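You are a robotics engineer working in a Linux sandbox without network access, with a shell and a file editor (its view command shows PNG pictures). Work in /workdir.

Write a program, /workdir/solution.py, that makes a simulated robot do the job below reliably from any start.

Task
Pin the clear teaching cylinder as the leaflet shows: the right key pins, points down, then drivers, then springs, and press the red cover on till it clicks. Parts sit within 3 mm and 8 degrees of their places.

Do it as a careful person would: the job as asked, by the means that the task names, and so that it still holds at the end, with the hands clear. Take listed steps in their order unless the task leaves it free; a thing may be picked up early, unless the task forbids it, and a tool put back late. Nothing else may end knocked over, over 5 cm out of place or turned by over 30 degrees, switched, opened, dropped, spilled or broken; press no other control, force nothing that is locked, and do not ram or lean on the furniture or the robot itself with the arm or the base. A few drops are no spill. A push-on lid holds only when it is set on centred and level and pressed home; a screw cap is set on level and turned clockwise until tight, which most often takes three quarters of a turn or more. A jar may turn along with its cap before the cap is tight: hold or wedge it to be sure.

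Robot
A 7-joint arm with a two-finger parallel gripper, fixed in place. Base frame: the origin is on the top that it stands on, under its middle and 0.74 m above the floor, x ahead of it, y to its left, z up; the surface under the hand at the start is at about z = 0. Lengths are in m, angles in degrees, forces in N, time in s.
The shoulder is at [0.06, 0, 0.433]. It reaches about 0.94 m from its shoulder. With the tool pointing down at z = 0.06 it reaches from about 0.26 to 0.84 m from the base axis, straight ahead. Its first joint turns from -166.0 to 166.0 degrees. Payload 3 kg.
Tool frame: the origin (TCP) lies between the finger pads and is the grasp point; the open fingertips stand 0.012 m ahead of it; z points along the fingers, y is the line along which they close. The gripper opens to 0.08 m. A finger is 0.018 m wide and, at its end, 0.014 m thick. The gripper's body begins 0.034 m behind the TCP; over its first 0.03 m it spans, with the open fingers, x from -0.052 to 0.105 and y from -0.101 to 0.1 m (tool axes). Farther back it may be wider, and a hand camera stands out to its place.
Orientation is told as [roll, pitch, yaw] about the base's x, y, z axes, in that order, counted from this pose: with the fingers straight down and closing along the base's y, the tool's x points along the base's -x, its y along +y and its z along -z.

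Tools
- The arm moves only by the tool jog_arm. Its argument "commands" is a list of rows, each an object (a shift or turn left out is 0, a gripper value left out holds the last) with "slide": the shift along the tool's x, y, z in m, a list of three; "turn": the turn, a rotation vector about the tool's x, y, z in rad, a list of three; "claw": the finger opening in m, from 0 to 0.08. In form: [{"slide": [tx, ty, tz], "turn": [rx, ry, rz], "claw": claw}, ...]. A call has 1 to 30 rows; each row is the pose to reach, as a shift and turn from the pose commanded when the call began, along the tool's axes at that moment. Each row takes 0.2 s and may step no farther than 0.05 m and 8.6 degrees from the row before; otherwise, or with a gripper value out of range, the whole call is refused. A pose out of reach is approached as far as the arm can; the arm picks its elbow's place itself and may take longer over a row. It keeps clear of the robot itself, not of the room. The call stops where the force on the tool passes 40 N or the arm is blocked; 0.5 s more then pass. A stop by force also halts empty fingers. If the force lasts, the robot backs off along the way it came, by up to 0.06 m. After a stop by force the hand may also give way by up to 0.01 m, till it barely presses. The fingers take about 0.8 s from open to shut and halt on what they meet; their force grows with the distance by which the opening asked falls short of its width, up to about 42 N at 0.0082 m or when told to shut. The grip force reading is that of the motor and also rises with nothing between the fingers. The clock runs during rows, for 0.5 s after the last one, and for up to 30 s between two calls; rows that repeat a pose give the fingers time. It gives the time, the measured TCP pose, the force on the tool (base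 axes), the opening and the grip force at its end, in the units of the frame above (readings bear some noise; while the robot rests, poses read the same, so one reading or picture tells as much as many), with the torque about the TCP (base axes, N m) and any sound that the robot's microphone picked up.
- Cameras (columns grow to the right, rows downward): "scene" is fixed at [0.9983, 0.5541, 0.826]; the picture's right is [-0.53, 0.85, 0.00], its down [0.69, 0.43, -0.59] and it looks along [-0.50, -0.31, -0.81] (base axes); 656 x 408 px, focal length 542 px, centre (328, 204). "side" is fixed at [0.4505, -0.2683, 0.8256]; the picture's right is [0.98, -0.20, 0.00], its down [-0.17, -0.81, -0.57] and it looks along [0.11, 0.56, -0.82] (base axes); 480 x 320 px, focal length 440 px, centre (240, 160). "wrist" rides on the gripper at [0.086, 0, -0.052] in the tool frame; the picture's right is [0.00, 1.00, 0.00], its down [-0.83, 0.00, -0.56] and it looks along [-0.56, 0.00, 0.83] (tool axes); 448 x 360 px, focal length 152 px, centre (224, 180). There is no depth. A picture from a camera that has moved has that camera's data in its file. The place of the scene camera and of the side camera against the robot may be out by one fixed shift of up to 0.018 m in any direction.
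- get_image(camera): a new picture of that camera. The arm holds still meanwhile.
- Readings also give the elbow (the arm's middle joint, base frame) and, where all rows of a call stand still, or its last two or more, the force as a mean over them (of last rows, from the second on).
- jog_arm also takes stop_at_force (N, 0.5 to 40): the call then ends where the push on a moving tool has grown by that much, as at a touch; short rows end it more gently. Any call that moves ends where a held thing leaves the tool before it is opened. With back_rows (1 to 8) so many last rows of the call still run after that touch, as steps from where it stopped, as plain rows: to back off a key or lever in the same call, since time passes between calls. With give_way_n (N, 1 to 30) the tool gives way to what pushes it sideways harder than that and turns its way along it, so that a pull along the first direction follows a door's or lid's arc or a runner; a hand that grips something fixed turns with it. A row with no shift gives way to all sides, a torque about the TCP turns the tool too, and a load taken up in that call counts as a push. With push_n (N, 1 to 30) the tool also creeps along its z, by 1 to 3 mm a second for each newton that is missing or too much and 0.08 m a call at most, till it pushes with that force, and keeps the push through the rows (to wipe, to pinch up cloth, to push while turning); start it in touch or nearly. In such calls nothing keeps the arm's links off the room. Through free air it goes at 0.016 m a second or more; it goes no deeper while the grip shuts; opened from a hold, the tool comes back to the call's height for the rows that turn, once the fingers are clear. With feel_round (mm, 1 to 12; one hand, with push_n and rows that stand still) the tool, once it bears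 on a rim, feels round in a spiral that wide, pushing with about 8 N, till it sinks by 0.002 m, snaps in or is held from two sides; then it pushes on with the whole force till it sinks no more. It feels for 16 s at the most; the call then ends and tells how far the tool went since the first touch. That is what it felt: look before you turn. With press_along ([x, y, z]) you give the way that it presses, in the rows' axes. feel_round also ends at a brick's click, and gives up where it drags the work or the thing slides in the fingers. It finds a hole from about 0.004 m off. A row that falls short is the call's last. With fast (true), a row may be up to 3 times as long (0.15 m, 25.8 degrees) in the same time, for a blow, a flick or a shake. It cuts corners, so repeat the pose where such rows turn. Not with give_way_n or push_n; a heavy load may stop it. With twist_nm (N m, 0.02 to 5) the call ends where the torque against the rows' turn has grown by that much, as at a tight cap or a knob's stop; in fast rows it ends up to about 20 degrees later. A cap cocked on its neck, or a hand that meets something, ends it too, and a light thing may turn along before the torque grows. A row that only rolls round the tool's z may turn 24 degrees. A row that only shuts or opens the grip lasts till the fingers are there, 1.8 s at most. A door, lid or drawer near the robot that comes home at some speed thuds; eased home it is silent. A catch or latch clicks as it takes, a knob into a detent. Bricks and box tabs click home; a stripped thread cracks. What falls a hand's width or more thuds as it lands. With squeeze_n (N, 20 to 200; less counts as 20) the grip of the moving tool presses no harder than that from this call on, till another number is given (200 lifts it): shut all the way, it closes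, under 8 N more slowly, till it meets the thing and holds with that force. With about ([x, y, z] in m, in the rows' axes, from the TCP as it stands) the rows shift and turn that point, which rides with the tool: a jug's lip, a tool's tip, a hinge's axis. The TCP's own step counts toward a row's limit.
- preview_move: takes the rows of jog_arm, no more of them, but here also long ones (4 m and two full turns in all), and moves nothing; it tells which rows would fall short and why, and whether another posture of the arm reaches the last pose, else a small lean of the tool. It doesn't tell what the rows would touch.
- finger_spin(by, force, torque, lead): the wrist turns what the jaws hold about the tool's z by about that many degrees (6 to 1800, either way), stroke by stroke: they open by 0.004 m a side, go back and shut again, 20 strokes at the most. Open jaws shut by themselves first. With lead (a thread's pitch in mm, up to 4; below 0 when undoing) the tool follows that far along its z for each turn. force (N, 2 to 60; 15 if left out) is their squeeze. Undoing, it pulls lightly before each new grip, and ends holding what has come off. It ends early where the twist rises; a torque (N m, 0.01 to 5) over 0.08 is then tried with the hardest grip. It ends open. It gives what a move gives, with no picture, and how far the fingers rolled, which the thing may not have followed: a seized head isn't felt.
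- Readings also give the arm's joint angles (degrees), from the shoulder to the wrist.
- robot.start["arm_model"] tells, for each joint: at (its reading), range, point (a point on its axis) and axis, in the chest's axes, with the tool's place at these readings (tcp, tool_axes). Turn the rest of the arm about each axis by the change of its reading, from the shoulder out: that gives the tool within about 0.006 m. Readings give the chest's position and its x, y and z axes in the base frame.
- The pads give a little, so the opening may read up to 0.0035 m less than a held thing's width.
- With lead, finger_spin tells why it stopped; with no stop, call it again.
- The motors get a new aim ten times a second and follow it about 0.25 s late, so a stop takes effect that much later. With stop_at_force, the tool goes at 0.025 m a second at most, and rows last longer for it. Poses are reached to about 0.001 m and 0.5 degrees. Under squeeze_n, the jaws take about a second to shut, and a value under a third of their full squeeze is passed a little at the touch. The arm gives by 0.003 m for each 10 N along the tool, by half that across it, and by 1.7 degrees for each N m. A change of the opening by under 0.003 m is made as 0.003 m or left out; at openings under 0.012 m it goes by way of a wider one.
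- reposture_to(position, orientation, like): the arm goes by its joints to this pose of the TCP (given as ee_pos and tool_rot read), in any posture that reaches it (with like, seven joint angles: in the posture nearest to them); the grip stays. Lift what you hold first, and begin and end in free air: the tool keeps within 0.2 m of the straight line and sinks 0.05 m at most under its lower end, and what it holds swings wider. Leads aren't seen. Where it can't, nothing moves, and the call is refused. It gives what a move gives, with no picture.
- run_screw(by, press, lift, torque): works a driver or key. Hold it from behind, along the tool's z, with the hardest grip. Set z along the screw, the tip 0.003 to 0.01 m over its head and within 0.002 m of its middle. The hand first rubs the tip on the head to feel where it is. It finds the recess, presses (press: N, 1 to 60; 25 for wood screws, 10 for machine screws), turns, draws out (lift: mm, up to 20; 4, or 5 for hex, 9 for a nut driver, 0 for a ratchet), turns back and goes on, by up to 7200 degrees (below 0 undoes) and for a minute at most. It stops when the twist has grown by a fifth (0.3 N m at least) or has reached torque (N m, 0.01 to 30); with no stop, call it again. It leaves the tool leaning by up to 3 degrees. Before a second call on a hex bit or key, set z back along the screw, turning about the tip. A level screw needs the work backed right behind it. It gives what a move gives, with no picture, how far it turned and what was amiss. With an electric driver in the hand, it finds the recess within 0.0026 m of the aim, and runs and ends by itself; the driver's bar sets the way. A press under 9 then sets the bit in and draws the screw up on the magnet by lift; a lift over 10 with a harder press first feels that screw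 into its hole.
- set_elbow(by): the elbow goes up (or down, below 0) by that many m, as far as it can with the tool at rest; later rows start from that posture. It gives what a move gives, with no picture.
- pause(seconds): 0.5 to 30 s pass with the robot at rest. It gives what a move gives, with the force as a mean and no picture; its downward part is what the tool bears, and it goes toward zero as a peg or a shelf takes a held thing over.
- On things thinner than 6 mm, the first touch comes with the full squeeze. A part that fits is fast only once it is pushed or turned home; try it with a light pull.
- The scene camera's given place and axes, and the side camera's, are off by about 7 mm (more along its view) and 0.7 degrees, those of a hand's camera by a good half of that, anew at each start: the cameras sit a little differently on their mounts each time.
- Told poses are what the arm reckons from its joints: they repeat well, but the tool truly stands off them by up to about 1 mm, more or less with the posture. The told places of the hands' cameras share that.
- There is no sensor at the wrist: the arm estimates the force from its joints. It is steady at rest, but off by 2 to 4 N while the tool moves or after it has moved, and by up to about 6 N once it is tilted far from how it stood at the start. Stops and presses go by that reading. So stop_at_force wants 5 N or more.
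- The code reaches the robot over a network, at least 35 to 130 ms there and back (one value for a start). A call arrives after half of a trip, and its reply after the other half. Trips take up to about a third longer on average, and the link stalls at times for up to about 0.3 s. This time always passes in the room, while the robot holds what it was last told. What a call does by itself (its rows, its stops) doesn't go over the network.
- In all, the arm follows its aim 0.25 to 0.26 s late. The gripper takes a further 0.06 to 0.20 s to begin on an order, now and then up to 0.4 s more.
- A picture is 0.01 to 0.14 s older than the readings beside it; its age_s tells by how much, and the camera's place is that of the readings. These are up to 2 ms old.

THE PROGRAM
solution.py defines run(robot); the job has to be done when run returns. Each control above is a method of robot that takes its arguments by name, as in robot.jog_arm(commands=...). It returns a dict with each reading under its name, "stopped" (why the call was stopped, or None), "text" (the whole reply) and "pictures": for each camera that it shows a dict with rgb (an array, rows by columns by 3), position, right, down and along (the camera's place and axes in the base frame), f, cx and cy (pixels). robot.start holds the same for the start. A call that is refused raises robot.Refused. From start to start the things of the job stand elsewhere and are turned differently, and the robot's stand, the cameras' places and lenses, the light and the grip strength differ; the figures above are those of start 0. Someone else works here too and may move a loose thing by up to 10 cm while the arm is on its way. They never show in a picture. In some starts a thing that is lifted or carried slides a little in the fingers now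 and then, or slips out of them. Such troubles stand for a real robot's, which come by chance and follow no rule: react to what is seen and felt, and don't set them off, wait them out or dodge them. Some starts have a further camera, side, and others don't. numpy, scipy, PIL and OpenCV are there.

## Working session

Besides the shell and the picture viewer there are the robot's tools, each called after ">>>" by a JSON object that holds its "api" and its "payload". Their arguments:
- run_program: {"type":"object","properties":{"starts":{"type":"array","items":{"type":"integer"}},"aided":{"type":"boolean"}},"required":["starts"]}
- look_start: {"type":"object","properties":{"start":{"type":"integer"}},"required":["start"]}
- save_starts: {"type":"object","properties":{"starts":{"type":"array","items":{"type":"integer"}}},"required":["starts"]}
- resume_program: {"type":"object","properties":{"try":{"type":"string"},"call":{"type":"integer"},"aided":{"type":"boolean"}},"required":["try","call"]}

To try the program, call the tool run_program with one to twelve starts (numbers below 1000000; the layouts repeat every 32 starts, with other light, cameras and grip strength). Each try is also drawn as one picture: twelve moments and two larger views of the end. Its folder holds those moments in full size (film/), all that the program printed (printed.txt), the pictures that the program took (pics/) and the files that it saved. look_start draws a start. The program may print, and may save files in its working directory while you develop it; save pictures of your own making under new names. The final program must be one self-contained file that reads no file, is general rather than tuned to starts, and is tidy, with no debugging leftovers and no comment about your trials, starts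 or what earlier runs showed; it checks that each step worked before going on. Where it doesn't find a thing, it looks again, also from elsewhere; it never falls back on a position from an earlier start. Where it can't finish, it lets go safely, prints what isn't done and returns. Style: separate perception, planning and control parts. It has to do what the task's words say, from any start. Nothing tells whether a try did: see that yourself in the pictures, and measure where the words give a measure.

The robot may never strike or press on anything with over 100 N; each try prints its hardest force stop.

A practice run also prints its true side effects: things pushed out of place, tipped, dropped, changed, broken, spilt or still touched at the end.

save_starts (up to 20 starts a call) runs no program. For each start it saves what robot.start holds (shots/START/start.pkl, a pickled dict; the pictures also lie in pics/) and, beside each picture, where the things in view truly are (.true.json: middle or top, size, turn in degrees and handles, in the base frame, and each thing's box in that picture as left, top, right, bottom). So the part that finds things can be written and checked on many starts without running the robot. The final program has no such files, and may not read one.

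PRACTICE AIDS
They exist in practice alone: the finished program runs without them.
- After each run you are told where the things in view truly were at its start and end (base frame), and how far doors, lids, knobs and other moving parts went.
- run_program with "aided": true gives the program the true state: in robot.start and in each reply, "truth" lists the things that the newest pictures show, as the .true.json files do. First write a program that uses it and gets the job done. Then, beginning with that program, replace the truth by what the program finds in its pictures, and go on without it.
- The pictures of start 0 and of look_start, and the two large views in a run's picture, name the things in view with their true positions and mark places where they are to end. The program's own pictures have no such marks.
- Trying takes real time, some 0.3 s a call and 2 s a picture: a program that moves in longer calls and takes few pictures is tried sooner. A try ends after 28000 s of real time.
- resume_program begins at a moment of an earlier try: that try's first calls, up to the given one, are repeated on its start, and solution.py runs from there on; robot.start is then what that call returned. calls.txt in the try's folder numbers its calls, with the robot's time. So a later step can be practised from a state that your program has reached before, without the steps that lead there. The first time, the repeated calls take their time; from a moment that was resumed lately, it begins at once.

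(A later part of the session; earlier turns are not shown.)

View /workdir/v/chk2.png

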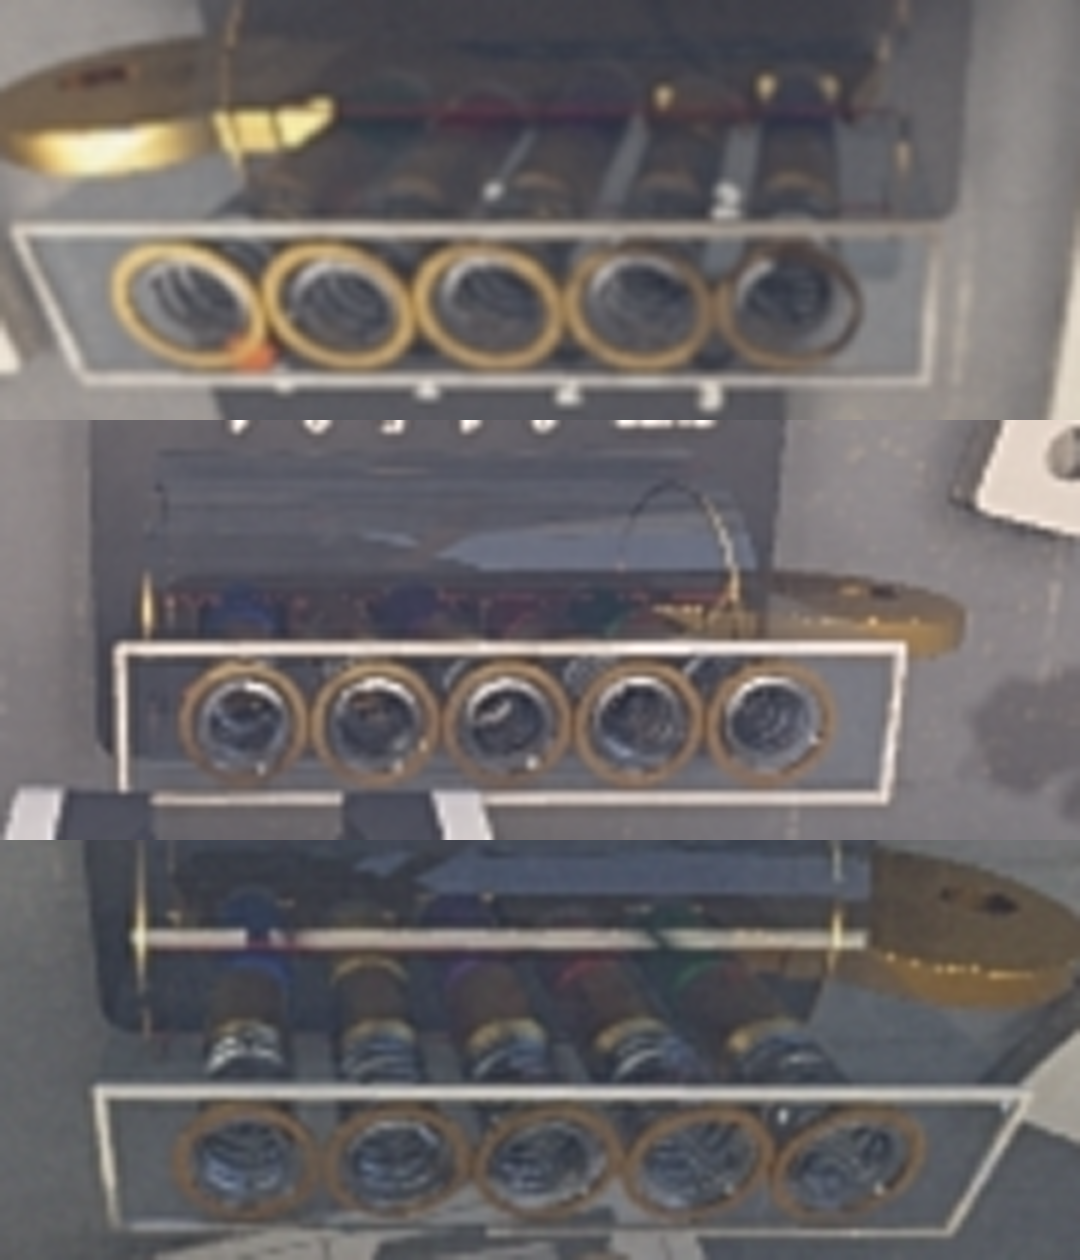

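```bash
cd /workdir; cat src/m_plan.py src/n_plan.py
```

```text
# =============================================================================
# Planning
# =============================================================================

FINGERS_DOWN = np.diag([-1.0, 1.0, -1.0])
ACROSS = np.array([0.0, 1.0, 0.0])  # the tool's axis along which the fingers close
FINGER_REACH, FINGER_HALF_WIDTH, FINGER_THICKNESS = 0.012, 0.009, 0.014
CAMERA_PLACE = np.array([0.086, 0.0, -0.052])
CAMERA_AXES = turn("zy", np.radians([90, -34.2]))
FOREARM = np.array([(0, -0.02, 0.064), (0, 0.03, 0.064), (0, 0.08, 0.064),  # balls: back from the wrist, aside, radius
                    (0.07, 0.08, 0.06), (0.14, 0.06, 0.06), (0.21, 0.02, 0.07), (0.28, 0, 0.07), (0.36, 0, 0.11)])
POST = ((-0.200, 0.135, 0.103), (-0.115, 0.218, 0.900))     # corners of the post behind the arm,
STAND = (((-0.220, -0.145, 0.066), (0.149, 0.218, 0.103)),  # of the slab that both are bolted to,
         ((-0.100, -0.100, 0.000), (0.100, 0.100, 0.066)),  # of its foot
         ((-0.090, -0.080, 0.103), (0.135, 0.080, 0.330)))  # and of the arm's base
CLEAR_OF_POST = np.radians([75, -15, 0, 140, 0, 55, 0])  # a plain posture, with the hand high
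TRAVEL_Z = 0.18                            # a held part clears the cylinder with the TCP this high
APPROACH = 0.035                           # from so far above a grasp the camera takes its last look
SWINGS = np.radians([0, -45, 45, -90, 90, -135, 135, 180])
TOURS = ((1.0, 0.0), (1.4, 0.5), (0.75, -1.0), (1.2, -0.5))  # how wide each goes, and how the hand is turned
HANDY = 0.9                                # a grasp of the cover that costs less is near its middle and upright
DRAGS = grid((0.025, 0.045, 0.07, 0.10, 0.13), np.radians([0, -22, 22, -45, 45]),  # length, turn, direction
             np.radians(np.arange(0, 360, 30)))
TWIST_SHARE = 0.75                         # so much of the fingertips' turn does the dragged cover follow


@dataclass
class Pose:
    """A pose of the tool.  Pitch above zero raises the camera's side; yaw is not wrapped."""
    p: np.ndarray
    yaw: float
    pitch: float = 0.0
    roll: float = 0.0

    @property
    def axes(self):
        return turn("xyz", [self.roll, self.pitch, self.yaw]) @ FINGERS_DOWN

    def at(self, local):
        return np.asarray(local) @ self.axes.T + self.p

    def local(self, points):
        return (np.asarray(points) - self.p) @ self.axes

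    def moved(self, shift):
        return replace(self, p=self.p + shift)

    def at_height(self, z):
        return replace(self, p=np.array([self.p[0], self.p[1], z]))

    def is_like(self, other):
        return np.linalg.norm(self.p - other.p) < 0.02 and np.trace(self.axes.T @ other.axes) > 2.93

    def placing(self, local, point):
        """The pose with these axes that has a point of the tool at a given place."""
        return replace(self, p=point - self.axes @ local)

    def gripping(self, part, gap):
        """A part in the tool's frame, once the fingers have shut on its sides or on its ends."""
        axis = unit((part.axis @ self.axes + 1e-9) * (ACROSS if gap > 2.6 * RADIUS else 1 - ACROSS))
        return replace(part, centre=self.local(part.centre) * (1 - ACROSS), axis=axis)

    def carrying(self, solid):
        """Where a solid that is given in the tool's frame is."""
        return Solid(self.at(solid.centre), self.axes @ solid.axes)

    def relative(self, solid):
        return Solid(self.local(solid.centre), self.axes.T @ solid.axes)

    def towards(self, other, step, angle_step):
        """Evenly spaced poses from here (left out) to another pose."""
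        start, end = (np.r_[q.p, q.yaw, q.pitch, q.roll] for q in (self, other))
        way = end - start
        count = int(max(np.linalg.norm(way[:3]) / step, np.linalg.norm(way[3:]) / angle_step)) + 1
        return [Pose(x[:3], *x[3:]) for x in start + way * np.arange(1, count + 1)[:, None] / count]


class Kinematics:
    """The arm's joints, from the model that the robot gives."""

    def __init__(self, start):
        model, chest = start["arm_model"], np.array(start["chest axes"]).T
        origin = np.array(start["chest position"])
        self.zero, self.limits = np.radians(model["at"]), np.radians(model["range"])
        self.points = np.array(model["point"]) @ chest.T + origin
        self.axes = unit(np.array(model["axis"]) @ chest.T)
        self.tcp, self.tool = chest @ model["tcp"] + origin, chest @ np.array(model["tool_axes"]).T

    def bearing(self, point):
        """The direction of a point, seen from the first joint."""
        return np.arctan2(point[1] - self.points[0, 1], point[0] - self.points[0, 0])

    def unwound(self, pose):
        """The same pose, with its yaw counted so that the last joint lies within its range."""
        middle = self.bearing(pose.p) - self.limits[6].mean()
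        return replace(pose, yaw=middle + wrap(pose.yaw - middle))

    def forward(self, joints):
        turns = Rotation.from_rotvec(self.axes * (joints - self.zero)[:, None]).as_matrix()
        rotation, shift, points, axes = np.eye(3), np.zeros(3), [], []
        for point, axis, step in zip(self.points, self.axes, turns):
            points.append(rotation @ point + shift)
            axes.append(rotation @ axis)
            shift, rotation = shift + rotation @ (point - step @ point), rotation @ step
        return rotation @ self.tcp + shift, rotation @ self.tool, np.array(points), np.array(axes)

    def too_far(self, pose):
        """Whether the wrist can't get to a pose even with the arm stretched."""
        shoulder, elbow, wrist = self.points[[1, 3, 5]]
        near, far = (wrist - self.tcp) @ self.tool, pose.local(shoulder)
        needed = np.hypot(np.hypot(*far[:2]) - np.hypot(*near[:2]), far[2] - near[2])
        return needed > np.linalg.norm(elbow - shoulder) + np.linalg.norm(wrist - elbow)

    def solve(self, pose, spare=0.1, start=None):
        """Joint angles for a pose, with some turn to spare in the last; None if there are none.

        They are those of the plain posture, elbow up; or, from a start, those that a straight move ends with.
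        """
        if self.too_far(pose):
            return None
        bearing, goal = self.bearing(pose.p), pose.axes
        joints = np.array([bearing, 0.7, 0.0, 2.0, 0.0, 0.5, bearing - pose.yaw]) if start is None else start
        shares = np.array([1, 1, 0.4 if start is None else 1, 1, 1, 1, 1])
        low, high = self.limits[:, 0] + 0.05, self.limits[:, 1] - 0.05
        low[3], low[6], high[6] = np.radians(36), low[6] + spare, high[6] - spare
        for _ in range(40):
            joints = np.clip(joints, low, high)
            tcp, tool, points, axes = self.forward(joints)
            error = np.r_[pose.p - tcp, 0.3 * Rotation.from_matrix(goal @ tool.T).as_rotvec()]
            if np.linalg.norm(error) < 3e-4:
                return joints
            jacobian = np.r_[np.cross(axes, tcp - points).T, 0.3 * axes.T] * shares
            step = jacobian.T @ np.linalg.solve(jacobian @ jacobian.T + 1e-4 * np.eye(6), error)
            joints = joints + step * shares * min(1.0, 0.4 / np.abs(step).max())
        return None

    def links(self, joints):
        """Balls (centres, radii) that hold the wrist and the forearm."""
        _, _, points, axes = self.forward(joints)
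        return points[4] + FOREARM[:, :2] @ [-axes[4], axes[5]], FOREARM[:, 2]

    def self_motion(self, pose, start, end, halvings=4):
        """Postures that lead to another one while the tool stays at a pose; None if there are none."""
        first, middle, last = (self.forward(joints)[0] for joints in (start, (start + end) / 2, end))
        if np.linalg.norm(middle - (first + last) / 2) < 0.005:
            return [end]
        between = self.solve(pose, 0.0, (start + end) / 2) if halvings else None
        if between is None:
            return None
        halves = [self.self_motion(pose, *pair, halvings - 1) for pair in ((start, between), (between, end))]
        return halves[0] + halves[1] if all(halves) else None

    def way_to_plain(self, pose, joints):
        """Postures that untwist the arm.  A wrist that has flipped swings round with the shoulder drawn back."""
        plain, shares = self.solve(pose, 0.0), np.linspace(0, 1, 8)[1:, None]
        if plain is None or np.abs(plain - joints).max() < np.radians(12):
            return []
        swing = joints + shares * (plain - joints) - 0.25 * np.sin(np.pi * shares) * np.eye(7)[1]
        return self.self_motion(pose, joints, plain) or list(swing)

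    def way_off_post(self, joints):
        """If the post stands in the crook of the elbow, postures that open it and come back over the shoulder."""
        crook = np.r_[self.links(joints)[0], self.points[:1]][:, :2]
        if cv2.pointPolygonTest(crook.astype(np.float32), np.mean(POST, 0)[:2].tolist(), False) < 0:
            return []
        opened = np.r_[joints[:3], np.radians(45), joints[4:]]
        stops = [joints, opened, opened * [1, 1, 0, 1, 0, 1, 1], CLEAR_OF_POST]
        return [posture for pair in zip(stops, stops[1:]) for posture in np.linspace(*pair, 5)[1:]]


def box_surface(low, high, spacing):
    """Points on the faces of a box."""
    counts = np.ceil((np.array(high) - low) / spacing).astype(int) + 1
    cells = np.indices(counts).reshape(3, -1).T
    cells = cells[((cells == 0) | (cells == counts - 1)).any(1)]
    return low + cells / (counts - 1) * (np.array(high) - low)


HAND_BODY = np.concatenate([box_surface(*box) for box in (
    ((-0.020, -0.102, -0.050), (0.020, 0.102, -0.034), 0.010),  # palm
    ((-0.032, -0.104, -0.125), (0.032, 0.104, -0.050), 0.018),
    ((-0.053, -0.017, -0.083), (-0.025, 0.017, -0.045), 0.010),  # block on its back
    ((0.070, -0.015, -0.084), (0.106, 0.015, -0.047), 0.010),   # camera
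    ((0.030, -0.010, -0.095), (0.070, 0.010, -0.065), 0.015),
    ((-0.075, -0.075, -0.150), (0.050, 0.050, -0.105), 0.025),  # wrist
    ((-0.050, -0.050, -0.270), (0.050, 0.050, -0.150), 0.025))])
FINGER = np.concatenate([
    box_surface((-FINGER_HALF_WIDTH, 0, -0.009), (FINGER_HALF_WIDTH, FINGER_THICKNESS, FINGER_REACH), 0.004),
    box_surface((-0.010, 0.010, -0.019), (0.010, 0.021, -0.009), 0.006),
    box_surface((-0.011, 0.012, -0.034), (0.011, 0.027, -0.019), 0.008)])


def finger_points(gap):
    finger = FINGER + [0, gap / 2, 0]
    return np.r_[finger, finger * [1, -1, 1]]


SMALL_LOAD = finger_points(0.03)
COVER_SURFACE = box_surface(-COVER_SIZE / 2, COVER_SIZE / 2, 0.011)


def cover_load(held):
    """Points, in the tool's frame, on the held cover and the fingers."""
    return np.r_[finger_points(COVER_SIZE[1]), held.at(COVER_SURFACE)]


class Obstacles:
    """Boxes, and round bars along a box's x axis, that the arm has to keep off."""

    def __init__(self):
        self.centres, self.axes, self.halves = np.zeros((0, 3)), np.zeros((0, 3, 3)), np.zeros((0, 3))
        self.is_round = np.zeros(0, bool)

    def add(self, centre, axes, size, is_round=False):
        self.centres, self.axes = np.r_[self.centres, [centre]], np.r_[self.axes, [axes]]
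        self.halves, self.is_round = np.r_[self.halves, [np.array(size) / 2]], np.r_[self.is_round, is_round]

    def add_bar(self, centre, axes, length, radius):
        self.add(centre, axes, [length, 2 * radius, 2 * radius], is_round=True)

    def add_block(self, place, size, height):
        self.add(place.at([0, 0, height / 2]), place.axes, [size[0], size[1], height])

    def distances(self, points, which=slice(None)):
        """For each point, how far off the nearest obstacle is (below zero inside one)."""
        local, bars = np.abs((points - self.centres[which, None]) @ self.axes[which]), self.is_round[which]
        local[bars, :, 1], local[bars, :, 2] = np.hypot(local[bars, :, 1], local[bars, :, 2]), 0.0
        local -= self.halves[which, None]
        distance = np.linalg.norm(np.maximum(local, 0), axis=2) + np.minimum(local.max(2), 0)
        return distance.min(0, initial=1.0)

    def clearance(self, points, enough=0.025):
        """The least distance of the points from the obstacles, if it is under `enough`."""
        low, high = points.min(0), points.max(0)
        extents = (np.abs(self.axes) @ self.halves[..., None])[..., 0]
        near = (np.abs(self.centres - (low + high) / 2) < extents + (high - low) / 2 + enough).all(1)
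        return min(self.distances(points, near).min(), enough)


def obstacles_on(bench, without=None):
    """All that the arm may meet, but for the one thing that it goes for."""
    boxes, cylinder = Obstacles(), bench.cylinder
    boxes.add([0.5, 0, -0.1], np.eye(3), [4, 4, 0.2])
    for low, high in np.array(STAND + (POST,)):
        boxes.add((low + high) / 2, np.eye(3), high - low)
    boxes.add_block(cylinder, OUTLINE + 0.002, TOP_Z)
    boxes.add_bar(cylinder.at(BARREL_CENTRE), cylinder.axes, BARREL_LENGTH, BARREL_RADIUS)
    boxes.add_bar(cylinder.at(BOW_CENTRE), turn("z", cylinder.yaw + np.pi / 2), 0.010, BOW_RADIUS + 0.001)
    for place, size in bench.boards:
        boxes.add_block(place, size, BOARD_Z)
    back = cylinder.local(leaflet_corners(bench.leaflet))[:, 1].max() + 0.03 if bench.leaflet else 0.38
    boxes.add(cylinder.at([0, back + 0.5, 0]), cylinder.axes, [4, 1, 4])  # the wall behind the leaflet
    if bench.leaflet:
        axes = bench.leaflet.axes @ turn("x", -LEAFLET_LEAN)
        middle = leaflet_corners(bench.leaflet).mean(0) + 0.06 * axes[:, 1]
        boxes.add(middle, axes, [LEAFLET_SIZE[0] + 0.01, 0.124, LEAFLET_SIZE[1] + 0.01])
    if bench.cover and bench.cover is not without:
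        boxes.add(bench.cover.centre, bench.cover.axes, COVER_SIZE + [0.002, 0.002, 0])
    for part in bench.parts:
        if part is not without:
            boxes.add_bar(part.centre, part.axes[:, ::-1], part.length, RADIUS)
    return boxes


def tips_below(pitch):
    """How far the fingers' lowest corner lies under the TCP."""
    return FINGER_REACH * np.cos(pitch) + FINGER_HALF_WIDTH * abs(np.sin(pitch))


def quarter_turned(pitch):
    return pitch - np.sign(pitch) * np.pi / 2


def lowest_corner(pose):
    return np.array([-np.sign(pose.pitch) * FINGER_HALF_WIDTH, 0.0, FINGER_REACH])


@dataclass
class Option:
    """A pose to work in, with the fingers' opening on the way there."""
    pose: Pose
    gap: float
    cost: float
    part: Part = None
    is_pinch: bool = False  # good for moving the part, not for putting it in

    def following(self, part):
        """The same grasp for the part as it is seen now, a little off the place planned for."""
        before, after = (np.arctan2(p.axis[1], p.axis[0]) for p in (self.part, part))
        swing = wrap(after - before, np.pi) if part.lies else 0.0
        place = part.centre + turn("z", swing) @ (self.pose.p - self.part.centre)
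        return replace(self, pose=replace(self.pose, p=place, yaw=self.pose.yaw + swing), part=part)


class Planner:
    """Chooses poses and ways that the arm can reach without touching anything."""
< truncated lines 297-398 >
... in itertools.product(
                np.radians(np.arange(0, 360, 7.5)), np.radians([0, -7, 7, -15, 15, -25, 25, 35, 45, 52]),
                (0.028, 0.021), (0.0, 0.004)):
            pose = Pose(part.centre, yaw, pitch).placing([0, 0, 0.004], part.centre)
            options.append(self.option(pose.at_height(lowest + rise + tips_below(pitch)), gap,
                                       2.5 * abs(pitch) + 100 * (0.028 - gap) + 100 * rise, part))
        return options

    def lying_grasps(self, part):
        """Ways to take a lying part at a slant, so that a quarter turn of the hand stands it up."""
        ends = [part] if part.kind in KEY_PINS else [part, part.reversed()]
        options = []
        for end, pitch, gap, stick_out in itertools.product(
                ends, np.radians([45, 37, 30, 22, -15, -22, -28]), (0.028, 0.021), (0.007, 0.005)):
            toward_head = np.arctan2(end.axis[1], end.axis[0])
            upright = quarter_turned(pitch)
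            stick_out += (end.length - LENGTH["driver"]) / 2
            point = end.foot + (tips_below(upright) + stick_out) * end.axis
            height = part.centre[2] - RADIUS + 0.002 + tips_below(pitch)
            pose = Pose(point, toward_head + (0.0 if pitch > 0 else np.pi), pitch).at_height(height)
            options.append(self.option(pose, gap, abs(upright) + 100 * (0.028 - gap) - 50 * stick_out, end))
        return options

    def grasp(self, part, index):
        """The best way to take a part from which it can go into a chamber; None if there is none."""
        options, count = (self.standing_grasps(part), 3) if part.stands else (self.lying_grasps(part), 12)
        for option in self.cheapest(options, count):
            mouth = self.over_chamber(index, option.pose.gripping(option.part, 2 * RADIUS), option.pose)
            if mouth and self.route(option.pose, mouth):
                return option
        return None

    def pinch(self, part):
        """The best way to get hold of a part at all, from any side; None if there is none."""
        options, top = [], part.centre[2] + part.half_height
        point = part.centre + (part.length / 2 - RADIUS) * part.axis[2] * part.axis
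        for yaw, pitch in itertools.product(np.radians(np.arange(0, 360, 7.5)),
                                            np.radians([0, -8, 8, -16, 16, -24, 24, -33, 33, 39, 43, 47, 52])):
            pose = Pose(UP, np.arctan2(part.axis[1], part.axis[0]) + yaw, pitch)
            pose = pose.placing([-FINGER_HALF_WIDTH * np.sin(2 * pitch), 0, FINGER_REACH], point)
            skew = np.arcsin(min(abs(part.axis @ pose.axes[:, 1]), 1.0))  # it turns square as the fingers shut
            width = 2 * RADIUS * np.cos(skew) + part.length * np.sin(skew)
            for offset, play, depth in grid((0, -0.005, 0.005), (0.016, 0.010, 0.005), (0.012, 0.010, 0.008)):
                cost = abs(pitch) + 2 * np.sin(2 * skew) + 40 * width + 150 * abs(offset) - 100 * play - 400 * depth
                shifted = pose.moved(offset * heading(pose.yaw)).at_height(top - depth + tips_below(pitch))
                options.append(self.option(shifted, width + play, cost, part))
        best = self.best(options)
        return best and replace(best, is_pinch=True)

    def open_spots(self, near, radius):
        """Points over the table with the most room round them, the better the nearer to a pose."""
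        spots = self.bench.cylinder.at(grid(np.arange(-0.3, 0.31, 0.03), np.arange(-0.18, 0.07, 0.03), [0.04]))
        room = np.min([self.obstacles.distances(spots + side) for side in radius * CIRCLE[::3]], 0)
        return spots[np.argsort(0.02 * np.linalg.norm(spots - near.p, axis=1) - room)]

    def lay_down(self, held, near):
        """The pose that lays a held part down in the open, and the part as it will lie; or None."""
        pitch = min(np.radians(np.arange(-30, 51, 5)),
                    key=lambda pitch: abs(Pose(UP, 0.0, pitch).axes[2] @ held.axis) + 0.3 * abs(pitch))
        points = np.r_[held.solid.at(held.corners()), finger_points(0.05)]
        cost, plan = np.inf, None
        for spot, swing in itertools.product(self.open_spots(near, 0.035)[:20], SWINGS):
            pose = self.kinematics.unwound(Pose(UP, near.yaw + swing, pitch).placing(held.centre, spot))
            pose = pose.moved((0.0005 - pose.at(points)[:, 2].min()) * UP)
            if self.body_room(pose) > 0.003 and self.reaches(pose) and self.route(near, pose):
                axis = unit(pose.axes @ held.axis * [1, 1, 0])
                part = replace(held, centre=np.r_[spot[:2], RADIUS], axis=axis, is_doubtful=False)
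                grasp = self.grasp(part, 2)
                if (grasp.cost if grasp else 99) < cost:
                    cost, plan = grasp.cost if grasp else 99, (pose, part)
                if cost < 0.8:
                    break
        return plan

    def cover_grasp(self, cover):
        """How to take the lying cover by its long sides; None if there is no way."""
        options, width, top = [], np.abs(cover.flat.axes[:, 1] @ cover.axes) @ COVER_SIZE, extent(cover, UP) / 2
        for side, along, pitch, (play, depth) in itertools.product(
                (0, np.pi), (0, -0.012, 0.012, -0.035, 0.035), np.radians([0, -10, 10, -20, 20, 30]),
                ((0.015, 0.012), (0.007, 0.012), (0.011, 0.009))):
            point = cover.at([along, 0, 0])
            pose = Pose(UP, cover.flat.yaw + side, pitch).placing([0, 0, 0.008], point)
            cost = 40 * abs(along) + 2 * abs(pitch) + 3 * pitch ** 2 + 40 * (0.015 - play) + 300 * (0.012 - depth)
            options.append(self.option(pose.at_height(point[2] + top - depth + tips_below(pitch)), width + play, cost))
        return self.best(options)

    def turning_grasps(self, cover):
        """Ways to take the cover by an end, at a slant, for a quarter turn of the hand.

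        That turn stands a lying cover on its end, and lays a standing one face up.
        """
        stands, options = stands_on_end(cover), []
        top, ends = (cover.axes[:, 2], [UP]) if stands else (UP, [cover.axes[:, 0], -cover.axes[:, 0]])
        for end, slant in itertools.product(ends, np.radians([45, 37, 30, -22, -28])):
            point = cover.centre + (COVER_SIZE[0] / 2 - 0.016) * end
            point += (extent(cover, top) / 2 - 0.014 + tips_below(slant)) * top
            lean, pitch = (top, quarter_turned(slant)) if stands else (end, slant)
            pose = Pose(point, np.arctan2(lean[1], lean[0]) + np.pi * (pitch < 0), pitch)
            options.append(self.option(pose, extent(cover, pose.axes[:, 1]) + 0.015, abs(slant - np.pi / 4) / 2))
        return options

    def is_off_edge(self, cover):
        return self.bench.cylinder.local(cover.at(COVER_CORNERS))[:, 1].min() > TABLE_EDGE_Y + 0.04

    def cover_places(self, cover, grasp, pitch):
        """Places to set the cover down with the hand at that pitch, the best for the next grasp first."""
        held = squared(grasp.pose.relative(cover), ACROSS)
        turned, options, rated = settled(replace(grasp.pose, pitch=pitch).carrying(held)), [], []
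        for spot, swing in itertools.product(self.open_spots(grasp.pose, 0.05)[:40], SWINGS):
            place = Solid(np.r_[spot[:2], turned.centre[2]], turn("z", swing) @ turned.axes)
            footprint = place.at(COVER_SURFACE) * [1, 1, 0]
            if (self.obstacles.clearance(np.r_[footprint + 0.015 * UP, footprint + 0.08 * UP]) > 0.012
                    and self.is_off_edge(place)):
                pose = self.bringing(held, place)
                cost = 0.1 * abs(pose.yaw - grasp.pose.yaw) + 0.5 * np.linalg.norm(pose.p - grasp.pose.p)
                options.append(self.option(pose, grasp.gap, cost))
        for option in self.cheapest(options, 40):
            place = option.pose.carrying(held)
            after = self.cover_grasp(place) if is_face_up(place) else self.best(self.turning_grasps(place))
            if after:
                rated.append(replace(option, cost=option.cost + 2 * after.cost))
        return (option.pose.carrying(held) for option in sorted(rated, key=lambda option: option.cost)
                if self.route(grasp.pose, option.pose, cover_load(held)))

    def cover_turn(self, cover):
        """A grasp, and the place where a quarter turn of the hand sets the cover down; or None."""
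        grasps = self.cheapest(self.turning_grasps(cover), 4) if is_level(cover) else []
        return next(((grasp, place) for grasp in grasps
                     for place in self.cover_places(cover, grasp, quarter_turned(grasp.pose.pitch))), None)

    def cover_shift(self, cover):
        """A grasp of the lying cover, and a level place where it can be turned, if it needs that; or None."""
        grasp = None if stands_on_end(cover) else self.cover_grasp(cover)
        places = itertools.islice(self.cover_places(cover, grasp, grasp.pose.pitch), 8) if grasp else []
        return next(((grasp, place) for place in places if is_face_up(place) or self.cover_turn(place)), None)

    def cover_touches(self, cover):
        """Poses with a corner of the shut fingers on the cover's top."""
        outward, options = self.kinematics.bearing(cover.centre), []
        for swing, lean, way, along, across in itertools.product(
                np.radians(np.arange(-175, 176, 25)), np.radians([10, 16, 20, 24, 28, 35, 43, 52]), (-1, 1),
                (0, -0.008, 0.008, -0.024, 0.024, -0.05, 0.05), (0, -0.009, 0.009)):
            pose = Pose(UP, outward + swing + np.pi * (way > 0), way * lean)
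            pose = pose.placing(lowest_corner(pose), cover.at([along, across, COVER_SIZE[2] / 2]))
            options.append(self.option(pose, 0.0, 30 * abs(along) + 15 * abs(across) + abs(swing) + lean))
        return [option.pose for option in self.cheapest(options, 10)]

    def stroke(self, touches, cover, shift, swing):
        """The first and the last pose of a free stroke that shifts and turns the cover; or None."""
        for touch, share in itertools.product(touches, (0.1, 0.5, 1.0, 2.0)):  # the hand ends as upright as it can
            corner = lowest_corner(touch)
            point = cover.centre + shift + turn("z", swing) @ (touch.at(corner) - cover.centre)
            end = Pose(UP, touch.yaw + swing, share * touch.pitch).placing(corner, point)
            if all(self.body_room(pose) > 0.004 and self.finger_room(pose, 0.0) > 0.002 and self.reaches(pose)
                   for pose in touch.towards(end, 0.025, np.radians(15))[::-1]):
                return touch, end
        return None

    def cover_drag(self, cover, grasp):
        """A stroke after which the cover has a better grasp, or at least lies nearer; or None."""
        if grasp and grasp.cost < HANDY:
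            return None
        to_beat, cover = grasp.cost - 0.3 if grasp else 20.0, Solid(cover.centre, cover.flat.axes)
        outward, touches = heading(self.kinematics.bearing(cover.centre)), self.cover_touches(cover)
        top, best = box_surface([-1, -1, 0.4] * COVER_SIZE / 2, COVER_SIZE / 2, 0.006), None
        for length, swing, way in sorted(DRAGS, key=lambda drag: 3 * drag[0] + 0.3 * abs(drag[1])):
            shift, effort = length * heading(self.bench.cylinder.yaw + way), 3 * length + 0.3 * abs(swing)
            if effort > to_beat or (best and to_beat < HANDY):
                break
            places = [Solid(cover.centre + share * shift, turn("z", share * swing) @ cover.axes)
                      for share in (0.25, 0.5, 0.75, 1.0)]
            if (all(self.obstacles.clearance(place.at(top)) > 0.004 for place in places)
                    and self.is_off_edge(places[-1])):
                stroke = self.stroke(touches, cover, shift, swing / TWIST_SHARE)
                after = stroke and self.cover_grasp(places[-1])
                cost = after.cost + effort if after else 20 + shift @ outward + 0.1 * effort
                if stroke and cost < to_beat:
                    to_beat, best = cost, stroke
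        return best

    def bringing(self, held, place):
        """The pose that has a held solid (in the tool's frame) at a place."""
        roll, pitch, yaw = Rotation.from_matrix(place.axes @ held.axes.T @ FINGERS_DOWN).as_euler("xyz")
        return self.kinematics.unwound(Pose(UP, yaw, pitch, roll).placing(held.centre, place.centre))

    def over_top(self, held, near):
        """The pose that has the held cover seated on the cylinder; or None."""
        cylinder = self.bench.cylinder
        poses = [self.bringing(held, Solid(cylinder.at([0, 0, COVER_SEAT_Z]), place.axes))
                 for place in (cylinder, cylinder.reversed())]
        return min(filter(self.reaches, poses), key=lambda pose: abs(pose.yaw - near.yaw), default=None)

    def fingertips_at(self, point):
        """The upright pose with the fingertips at a point, closing across the row of chambers."""
        poses = (Pose(point + FINGER_REACH * UP, self.bench.cylinder.yaw + side) for side in (0, np.pi))
        return min((self.option(pose, 0.0, 0.0) for pose in poses), key=lambda option: option.cost).pose

    def over_chamber(self, index, held, near):
        """The pose that stands a held part (in the tool's frame) upright on a chamber's mouth."""
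        cylinder, options = self.bench.cylinder, []
        pitch = np.arctan2(held.axis[0], -held.axis[2])
        for side, swing in itertools.product((-1, 1), np.radians([0, -20, 20, -40, 40, -60, 60])):
            pose = Pose(UP, cylinder.yaw + side * np.pi / 2 + swing, pitch)
            option = self.option(pose.placing(held.foot, cylinder.at(chamber(index))), 0.024, abs(swing))
            options.append(replace(option, cost=option.cost + 0.1 * abs(option.pose.yaw - near.yaw)))
        best = self.best(options)
        return best and best.pose

    def route(self, start, goal, load=SMALL_LOAD):
        """Poses to pass in free air, from above one pose to above another; None if no way is found."""
        start, goal = (pose.at_height(max(TRAVEL_Z, pose.p[2])) for pose in (start, goal))
        halfway = Pose((start.p + goal.p) / 2, (start.yaw + goal.yaw) / 2, (start.pitch + goal.pitch) / 2)
        detours = [[], [halfway.moved(0.05 * heading(self.kinematics.bearing(halfway.p)))]]
        for height in (0.23, 0.30):
            up, down = start.at_height(max(height, start.p[2])), goal.at_height(max(height, goal.p[2]))
            central = replace(halfway, p=self.bench.cylinder.at([0, -0.04, height]))
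            detours += [[up, down], [central], [replace(start, p=central.p), replace(goal, p=central.p)]]
        for detour in detours:
            stops = [start] + detour + [goal]
            way = [pose for a, b in zip(stops, stops[1:]) for pose in a.towards(b, 0.03, np.radians(15))]
            if all(self.obstacles.clearance(pose.at(np.r_[HAND_BODY, load])) > 0.008 and self.reaches(pose, -0.1)
                   for pose in way[:-1]):
                return stops
        return None
```

```bash
cd /workdir; cat src/a_head.py src/p_arm.py; cat data.py; cat build.sh; cat body.py
```

```text
"""Pin a clear teaching cylinder: key pins, drivers, springs, then the cover.

The file has four parts: the shapes of the things, perception, planning and
control.  Lengths are in metres, angles in radians unless a name says otherwise.
"""
import itertools
import re
from dataclasses import dataclass, field, replace
from functools import cached_property

import cv2
import numpy as np
from scipy import ndimage
from scipy.optimize import least_squares, minimize
from scipy.spatial.transform import Rotation

# =============================================================================
# Shapes of the things
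# =============================================================================

# The cylinder's frame: x runs from the key's bow along the row of chambers.
TOP_Z = 0.128                        # the face with the chambers' mouths
SHEAR_Z = 0.081                      # where the right key pins end
PITCH = 0.021
OUTLINE = np.array([0.1225, 0.025])  # the white line round that face
RING_RADIUS = 0.0093                 # the brass ring round each mouth
PLATE_SIZE, PLATE_X = np.array([0.194, 0.109]), -0.012
BOW_CENTRE, BOW_RADIUS = np.array([-0.099, 0.0, 0.049]), 0.033
BARREL_CENTRE, BARREL_LENGTH, BARREL_RADIUS = np.array([0.0, 0.0, 0.050]), 0.134, 0.039
BOARD_Z = 0.010                      # about the height of the plate, the tray and the strips

TABLE_EDGE_Y = -0.25

TRAY_SIZE = np.array([0.180, 0.102])
STRIP_SIZE = np.array([0.211, 0.044])
SOCKET_Z, RIM_Z = 0.004, 0.012       # floor and rim of the sockets in the tray and the strips
COVER_SIZE = np.array([0.131, 0.033, 0.016])
COVER_CORNERS = np.array(list(itertools.product((-1, 1), repeat=3))) * COVER_SIZE / 2
COVER_WALL = 0.003
COVER_SEAT_Z = 0.129                 # its middle, once it is down over the cylinder's top
LEAFLET_SIZE, LEAFLET_LEAN = np.array([0.420, 0.297]), np.radians(30)

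RADIUS = 0.007                       # of all pins and springs
POINT_LENGTH, POINT_RADIUS, BEVEL = 0.0042, 0.0028, 0.0013
LENGTH = {"orange": 0.019, "red": 0.022, "yellow": 0.025, "green": 0.028, "blue": 0.031,
          "purple": 0.034, "pink": 0.037, "driver": 0.022, "spring": 0.024}
KEY_PINS = ("green", "red", "purple", "yellow", "blue")  # the leaflet's order, from the bow

HUE = {"red": -3, "orange": 22, "driver": 40, "yellow": 50, "green": 146,  # degrees
       "blue": -141, "purple": -86, "pink": -25}

UP = np.array([0.0, 0.0, 1.0])


def unit(v):
    return v / np.linalg.norm(v, axis=-1, keepdims=True)


def turn(axis, angle):
    """Rotation matrix about a named axis."""
    return Rotation.from_euler(axis, angle).as_matrix()


def heading(yaw):
    return np.array([np.cos(yaw), np.sin(yaw), 0.0])


def wrap(angle, period=2 * np.pi):
    return (angle + period / 2) % period - period / 2


def grid(*axes):
    return np.array(list(itertools.product(*axes)), float)


CIRCLE = np.array([heading(angle) for angle in np.radians(np.arange(0, 360, 15))])


@dataclass
class Flat:
    """The place of a thing that rests level."""
    x: float
    y: float
    yaw: float

    @property
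    def axes(self):
        return turn("z", self.yaw)

    def at(self, local):
        """Base frame places of points given in the thing's frame."""
        return np.asarray(local, float) @ self.axes.T + [self.x, self.y, 0.0]

    def local(self, points):
        return (np.asarray(points, float) - [self.x, self.y, 0.0]) @ self.axes

    def covers(self, point, size):
        return bool((np.abs(self.local(point)[:2]) < size[:2] / 2).all())

    def reversed(self):
        return Flat(self.x, self.y, wrap(self.yaw + np.pi))


@dataclass
class Solid:
    """The place of a thing that may lean: its middle and its axes."""
    centre: np.ndarray
    axes: np.ndarray

    def at(self, local):
        return np.asarray(local) @ self.axes.T + self.centre

    def changed(self, change):
        """Shifted along and turned about its own axes."""
        return Solid(self.at(change[:3]), self.axes @ Rotation.from_rotvec(change[3:6]).as_matrix())

    def moved(self, shift):
        return Solid(self.centre + shift, self.axes)

    @property
    def flat(self):
        return Flat(*self.centre[:2], np.arctan2(self.axes[1, 0], self.axes[0, 0]))


@dataclass(eq=False)
class Part:
    """A pin or a spring.  Its axis runs from the end that goes in first to the other."""
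    kind: str
    centre: np.ndarray
    axis: np.ndarray = field(default_factory=UP.copy)
    score: float = 0.0  # how well it fits the pictures
    yellowness: float = 0.0
    is_doubtful: bool = False  # which end is its point could not be seen

    @property
    def length(self):
        return LENGTH[self.kind]

    @property
    def stands(self):
        return self.axis[2] > 0.99

    @property
    def lies(self):
        return abs(self.axis[2]) < 0.1

    @property
    def leans(self):
        return not self.stands and not self.lies

    @property
    def is_in_socket(self):
        return self.stands and abs(self.foot[2] - SOCKET_Z) < 0.002

    @property
    def half_height(self):
        return self.length / 2 * abs(self.axis[2]) + RADIUS * np.hypot(*self.axis[:2])

    @property
    def foot(self):
        return self.centre - self.axis * self.length / 2

    @property
    def head(self):
        return self.centre + self.axis * self.length / 2

    @property
    def axes(self):
        across = unit(np.cross(UP, self.axis) + [0, 1e-9, 0])
        return np.c_[np.cross(across, self.axis), across, self.axis]

    @property
    def solid(self):
        return Solid(self.centre, self.axes)

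    def corners(self, sunk=0.0):
        """Points in its own frame that span the part, but for what is sunk in a socket."""
        half, bevel = self.length / 2, 0.0008 if self.kind == "spring" else BEVEL
        rings = [(RADIUS - bevel, half), (RADIUS, half - bevel)]
        if sunk or self.kind in ("driver", "spring"):
            rings += [(RADIUS, max(sunk, bevel) - half), (RADIUS - bevel, sunk - half)]
        else:
            rings += [(RADIUS, POINT_LENGTH - half), (POINT_RADIUS, -half)]
        return np.concatenate([radius * CIRCLE + z * UP for radius, z in rings])

    def covers(self, point):
        """Whether a point lies so near, seen from above, that no other part can be there."""
        along = np.clip((point - self.centre) @ self.axis, -self.length / 2, self.length / 2)
        return np.linalg.norm((self.centre + along * self.axis - point)[:2]) < 1.6 * RADIUS

    def moved(self, shift):
        return replace(self, centre=self.centre + shift)

    def swung(self, about_vertical, upward=0.0):
        tipped = self.axes @ turn("y", -upward)[:, 2]
        return replace(self, axis=turn("z", about_vertical) @ tipped)

    def reversed(self):
        return replace(self, axis=-self.axis)


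def chamber(index, z=TOP_Z):
    """A point on a chamber's axis, in the cylinder's frame."""
    return np.array([(index - 2) * PITCH, 0.0, z])


def seated(kind, index, cylinder):
    """A part where it belongs, in a chamber."""
    head = SHEAR_Z + {"driver": LENGTH["driver"], "spring": LENGTH["driver"] + LENGTH["spring"]}.get(kind, 0.0)
    return Part(kind, cylinder.at(chamber(index, head - LENGTH[kind] / 2)))


# The cover's frame: x runs along it, z out of its closed face.

def extent(cover, direction):
    """The cover's size along that of its axes which is nearest to a direction."""
    return COVER_SIZE[np.abs(direction @ cover.axes).argmax()]


def is_level(cover):
    return np.abs(cover.axes[2]).max() > 0.995


def is_face_up(cover):
    return cover.axes[2, 2] > 0.985


def stands_on_end(cover):
    return abs(cover.axes[2, 0]) > 0.7


def rolled(cover, angle):
    return cover.changed(np.array([0, 0, 0, angle, 0, 0]))


def squared(cover, normal):
    """The cover, turned the short way till one of its sides faces in a direction."""
    index = np.abs(normal @ cover.axes).argmax()
    side = cover.axes[:, index] * np.sign(normal @ cover.axes[:, index])
    righting = Rotation.from_rotvec(unit(np.cross(side, normal) + 1e-12) * np.arccos(min(side @ normal, 1.0)))
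    return Solid(cover.centre, righting.as_matrix() @ cover.axes)


def settled(cover):
    """The cover as it would rest on the bare table, on the side that is lowest now."""
    return Solid(np.r_[cover.centre[:2], extent(cover, UP) / 2], squared(cover, UP).axes)


def is_down(cover, cylinder):
    """Whether the cover has slipped over the cylinder's top on all sides."""
    rim = cylinder.local(cover.at(COVER_CORNERS[::2]))
    return np.abs(rim[:, :2].mean(0)).max() < 0.007 and TOP_Z - 0.012 < rim[:, 2].max() < TOP_Z - 0.002


@dataclass
class Bench:
    """What is known of the things on the table."""
    cylinder: Flat
    leaflet: Flat = None
    trays: list = field(default_factory=list)
    strips: list = field(default_factory=list)
    cover: Solid = None
    parts: list = field(default_factory=list)
    guesses: list = field(default_factory=list)       # what else looks a bit like a spring
    failed_poses: list = field(default_factory=list)  # where the hand did not get to

    def forget(self, part):
        (self.parts if part in self.parts else self.guesses).remove(part)

    @property
    def dark_boards(self):
        """(place, size) of the cylinder's plate and the tray."""
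        plate = Flat(*self.cylinder.at([PLATE_X, 0, 0])[:2], self.cylinder.yaw)
        return [(plate, PLATE_SIZE)] + [(tray, TRAY_SIZE) for tray in self.trays]

    @property
    def boards(self):
        return self.dark_boards + [(strip, STRIP_SIZE) for strip in self.strips]

    def resting(self, part):
        """The part at the height that it has on the table, on a board or in a socket."""
        floor = 0.0
        for index, (place, size) in enumerate(self.boards):
            if place.covers(part.centre, size):
                floor = SOCKET_Z if index and not part.lies else BOARD_Z
        return part.moved((floor + part.half_height - part.centre[2]) * UP)


# =============================================================================
# Control
# =============================================================================

class Arm:
    """Moves the tool by absolute poses and takes pictures."""

    def __init__(self, robot):
        self.robot, self.reading = robot, robot.start
        self.kinematics = Kinematics(robot.start)
        self.mount = np.zeros(6)
        self.has_clicked = False

    @property
    def pose(self):
        roll, pitch, yaw = np.radians(self.reading["tool_rot"])
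        return self.kinematics.unwound(Pose(np.array(self.reading["ee_pos"]), yaw, pitch, roll))

    @property
    def gap(self):
        return self.reading["finger_gap"]

    def follow(self, poses, claw=None, **options):
        """Go through poses, one in each row.  False if the arm was stopped or would not go."""
        start = self.pose
        rows = [{"slide": start.local(pose.p).tolist(),
                 "turn": Rotation.from_matrix(start.axes.T @ pose.axes).as_rotvec().tolist(),
                 **({} if claw is None else {"claw": claw})} for pose in poses]
        try:
            self.reading = self.robot.jog_arm(commands=rows, **options)
        except self.robot.Refused:
            return False
        self.has_clicked |= bool(re.search(r"heard:.*(snap|click)", self.reading["text"]))
        return not self.reading["stopped"]

    def move(self, *goals, step=0.04, **options):
        """Go from pose to pose in straight lines.  False if the arm didn't get there."""
        poses = [self.pose]
        for goal in goals:
            poses += poses[-1].towards(goal, step, np.radians(7.5)) + [goal]
        del poses[0]
        while poses:
            turned = np.cumsum([0] + [abs(b.yaw - a.yaw) + abs(b.pitch - a.pitch) for a, b in zip(poses, poses[1:30])])
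            count = np.searchsorted(turned, np.radians(100))
            if not self.follow(poses[:count], **options) or np.linalg.norm(self.pose.p - poses[count - 1].p) > 0.006:
                return False
            del poses[:count]
            if poses:
                self.straighten()
                poses[:1] = self.pose.towards(poses[0], step, np.radians(7.5))
        return True

    @property
    def joints(self):
        return np.radians(self.reading["joint angles"])

    def take_postures(self, postures):
        """Go by the joints from posture to posture, as far as the robot finds a way."""
        for joints in postures:
            tcp, tool, _, _ = self.kinematics.forward(joints)
            angles = Rotation.from_matrix(tool @ FINGERS_DOWN).as_euler("xyz", degrees=True)
            try:
                self.reading = self.robot.reposture_to(position=tcp.tolist(), orientation=angles.tolist(),
                                                       like=np.degrees(joints).tolist())
            except self.robot.Refused:
                return
            if self.reading["stopped"]:
                return

    def straighten(self):
        """Straight moves twist the arm bit by bit; in free air, this takes it back to its plain posture."""
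        if self.pose.p[2] > TRAVEL_Z - 0.03:
            self.take_postures(self.kinematics.way_to_plain(self.pose, self.joints))

    def untangle(self):
        """Get the arm into its plain posture, wherever it has started."""
        self.take_postures(self.kinematics.way_off_post(self.joints))
        self.straighten()

    def lower(self, goal, force=5, step=0.0015):
        """Go straight down to a pose, gently.  False if the tool met something before."""
        return self.move(goal.at_height(self.pose.p[2] - 0.0005), goal, step=step, stop_at_force=force)

    def bear_down(self, poses, push, **options):
        """Go through poses while pushing straight down."""
        return self.follow(poses, push_n=push, press_along=(self.pose.axes.T @ -UP).tolist(), **options)

    def feel_round(self, width, push):
        self.bear_down([self.pose] * 3, push, feel_round=width)

    def grip(self, claw, **options):
        self.follow([self.pose], claw, **options)

    def shoot(self):
        """A picture from the hand, with the pose and the opening that go with it."""
        return self.robot.get_image(camera="wrist")["pictures"]["wrist"], self.pose, self.gap

    def look(self):
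        return hand_view(*self.shoot(), self.mount)

    def look_from_room(self):
        """New views from the fixed cameras."""
        cameras = [name for name in ("scene", "side") if name in self.robot.start["pictures"]]
        return [View(self.robot.get_image(camera=name)["pictures"][name]) for name in cameras]


from dev import *
def tpose(p): r,pi,y=np.radians(p['tool_rot']);return Pose(np.array(p['ee_pos']),y,pi,r)
def hv(p,m): return hand_view(p,tpose(p),p['finger_gap'],m)
C=pickle.load(open('v/cals.pkl','rb'));F=pickle.load(open('v/fix.pkl','rb'))
C2=pickle.load(open('v/cals2.pkl','rb')) if os.path.exists('v/cals2.pkl') else {}
def tpart(t):
    k=t['name'].split()[0];k={'brass':'driver','pin':'spring'}.get(k,k)
    p=Part(k,np.array(t['centre']),score=1.)
    if t['tilt']>20: p.axis=heading(np.radians(t["yaw"]+90))
    return p
def tparts(T): return [tpart(t) for t in T if 'cover' not in t['name']]
def lev(p): return p and Solid(p.at([0,0,.008]),p.axes)
def survey(s):
    d,m,c=C[s];f=F[s];L,_=load(d)
    B=Bench(Flat(*c),Flat(*f['leaflet']),[Flat(*t) for t in f['trays']],[Flat(*t) for t in f['strips']],lev(Flat(*f['cover'])),tparts(truth(s)))
    W=[p for p in L if p['cam']=='wrist']
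    V=[hv(p,m) for p in W]
    return B,V,W
def decoys(B):
    t=B.trays[0]
    if t.local([B.cylinder.x,B.cylinder.y,0])[1]<0: t=t.reversed()
    return [Part('orange',t.at([-.066,.027,.004+.0095])),Part('pink',t.at([.044,-.022,.004+.0185]))]
def full(s,run='011'):
    L,E=load(f'runs/{run}_start{s}')
    B=Bench(Flat(*E['cyl']),Flat(*E['leaflet']),[Flat(*t) for t in E['trays']],[Flat(*t) for t in E['strips']],None,tparts(truth(s)))
    m,c=C2[s,run];B.cylinder=Flat(*c)
    return B,[p for p in L if p['cam']=='wrist'],m
def jobrun(run,s):
    L,E=load(f'runs/{run}_start{s}');f=lambda x:x and Flat(*x)
    return Bench(f(E['cyl']),f(E['leaflet']),[f(t) for t in E['trays']],[f(t) for t in E['strips']],lev(f(E.get('cover')))),L,E['mount']
def calls(L,a,b): return [p for p in L if a<p['call']<=b and p['cam']=='wrist']
def draw(v,parts,half=45,at=None):
    im=np.clip(v.rgb,0,255).astype(np.uint8);k=4;im=cv2.resize(im,None,fx=k,fy=k,interpolation=cv2.INTER_CUBIC)
    for p,c in zip(parts,((255,0,255),(0,255,0),(0,255,255))):
        pts=p.solid.at(p.corners()) if isinstance(p,Part) else p.at(COVER_CORNERS)
        cv2.polylines(im,[cv2.convexHull(((v.project(pts)+.5)*k).round().astype(np.int32))],True,c)
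    x,y=(v.project(parts[0].centre if at is None else at)*k).astype(int);h=half*k
    im=cv2.copyMakeBorder(im,h,h,h,h,cv2.BORDER_CONSTANT);return im[max(y,0):y+2*h,max(x,0):x+2*h]
def bench_of(s):
    E=pickle.load(open('/workdir/v/benches.pkl','rb'))[s];f=lambda x:Flat(*x)
    B=Bench(f(E['cyl']),f(E['leaflet']),[f(t) for t in E['trays']],[f(t) for t in E['strips']],lev(f(E['cover'])));B.parts=decoys(B);return B
#!/bin/bash
cd /workdir; cat src/*.py > v/clean.py
if [ "$1" = clean ]; then cp v/clean.py solution.py; else cat v/clean.py devlog.py devtrace.py ${1:-body.py} > solution.py; fi
python3 -m py_compile solution.py
main=run
def run(robot): dev_run(robot,main)
```

```bash
cd /workdir; sed -n 1,112p src/n_plan.py | sed -n 55,112p; sed -n 1,10p src/n_plan.py; grep -n "class Planner" src/*.py
```

```text
class Planner:
    """Chooses poses and ways that the arm can reach without touching anything."""

    def __init__(self, kinematics, bench, without=None):
        self.kinematics, self.bench = kinematics, bench
        self.obstacles = obstacles_on(bench, without)

    def body_room(self, pose):
        return self.obstacles.clearance(pose.at(HAND_BODY))

    def finger_room(self, pose, gap):
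        return self.obstacles.clearance(pose.at(finger_points(gap)))

    def has_room(self, joints):
        """Whether there is such a posture, with the forearm clear."""
        if joints is None:
            return False
        centres, radii = self.kinematics.links(joints)
        return bool((self.obstacles.distances(centres) > radii).all())

    def reaches(self, pose, spare=0.1):
        return self.has_room(self.kinematics.solve(pose, spare))

    def twist(self, pose):
        """How far the arm twists on its way down to a pose; endless if it can't get there."""
        top = pose.at_height(max(TRAVEL_Z, pose.p[2]))
        plain = joints = self.kinematics.solve(top)
        for below in top.towards(pose, 0.02, 1.0):
            joints = self.kinematics.solve(below, start=joints) if self.has_room(joints) else None
        return np.linalg.norm((joints - plain)[::2]) if self.has_room(joints) else np.inf

    def is_free(self, pose):
        return self.body_room(pose) > 0.015 and self.finger_room(pose, 0.08) > 0.02 and self.reaches(pose)

    def in_sight(self, pose, part):
        """Whether nothing stands between the camera and a part, just before it is taken."""
        camera = pose.moved(APPROACH * UP).at(CAMERA_PLACE)
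        ray = part.centre + np.linspace(0.15, 1, 12)[:, None] * (camera - part.centre)
        return self.obstacles.distances(ray).min() > 0.006

    def viewpoint(self, point, yaw, height):
        """A free pose with the camera straight above a point, near a yaw and a height; or None."""
        choices = sorted(itertools.product((0, 0.03, 0.06, 0.10), np.radians(np.arange(-150, 181, 30))),
                         key=lambda choice: 15 * choice[0] + abs(choice[1]))
        poses = (self.kinematics.unwound(Pose(UP, yaw + swing).placing(CAMERA_PLACE, point).at_height(height + rise))
                 for rise, swing in choices)
        return next((pose for pose in poses if self.is_free(pose)), None)

    def lookouts(self, spread, twist):
        """Poses for a tour round the cylinder; the last two look back toward the arm's stand."""
        cylinder, bearing, sights = self.bench.cylinder, self.kinematics.bearing, []
        for angle in np.radians(np.arange(0, 360, 45)) + twist:
            point = cylinder.at([0.22 * spread * np.cos(angle), 0.13 * spread * np.sin(angle) - 0.045, 0])
            sights.append((point - 0.03 * heading(bearing(point) + twist), bearing(point) + twist))
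        for side in (-1, 1):
            point = cylinder.at([0.2 * np.sign(cylinder.local(np.zeros(3))[0]), 0.06 * side - 0.05, 0])
            sights.append((point, bearing(point) + np.pi + 0.3 * side))
def obstacles_on(bench, without=None):
    """All that the arm may meet, but for the one thing that it goes for."""
    boxes, cylinder = Obstacles(), bench.cylinder
    boxes.add([0.5, 0, -0.1], np.eye(3), [4, 4, 0.2])
    for low, high in np.array(STAND + (POST,)):
        boxes.add((low + high) / 2, np.eye(3), high - low)
    boxes.add_block(cylinder, OUTLINE + 0.002, TOP_Z)
    boxes.add_bar(cylinder.at(BARREL_CENTRE), cylinder.axes, BARREL_LENGTH, BARREL_RADIUS)
    boxes.add_bar(cylinder.at(BOW_CENTRE), turn("z", cylinder.yaw + np.pi / 2), 0.010, BOW_RADIUS + 0.001)
    for place, size in bench.boards:
src/n_plan.py:56:class Planner:
```

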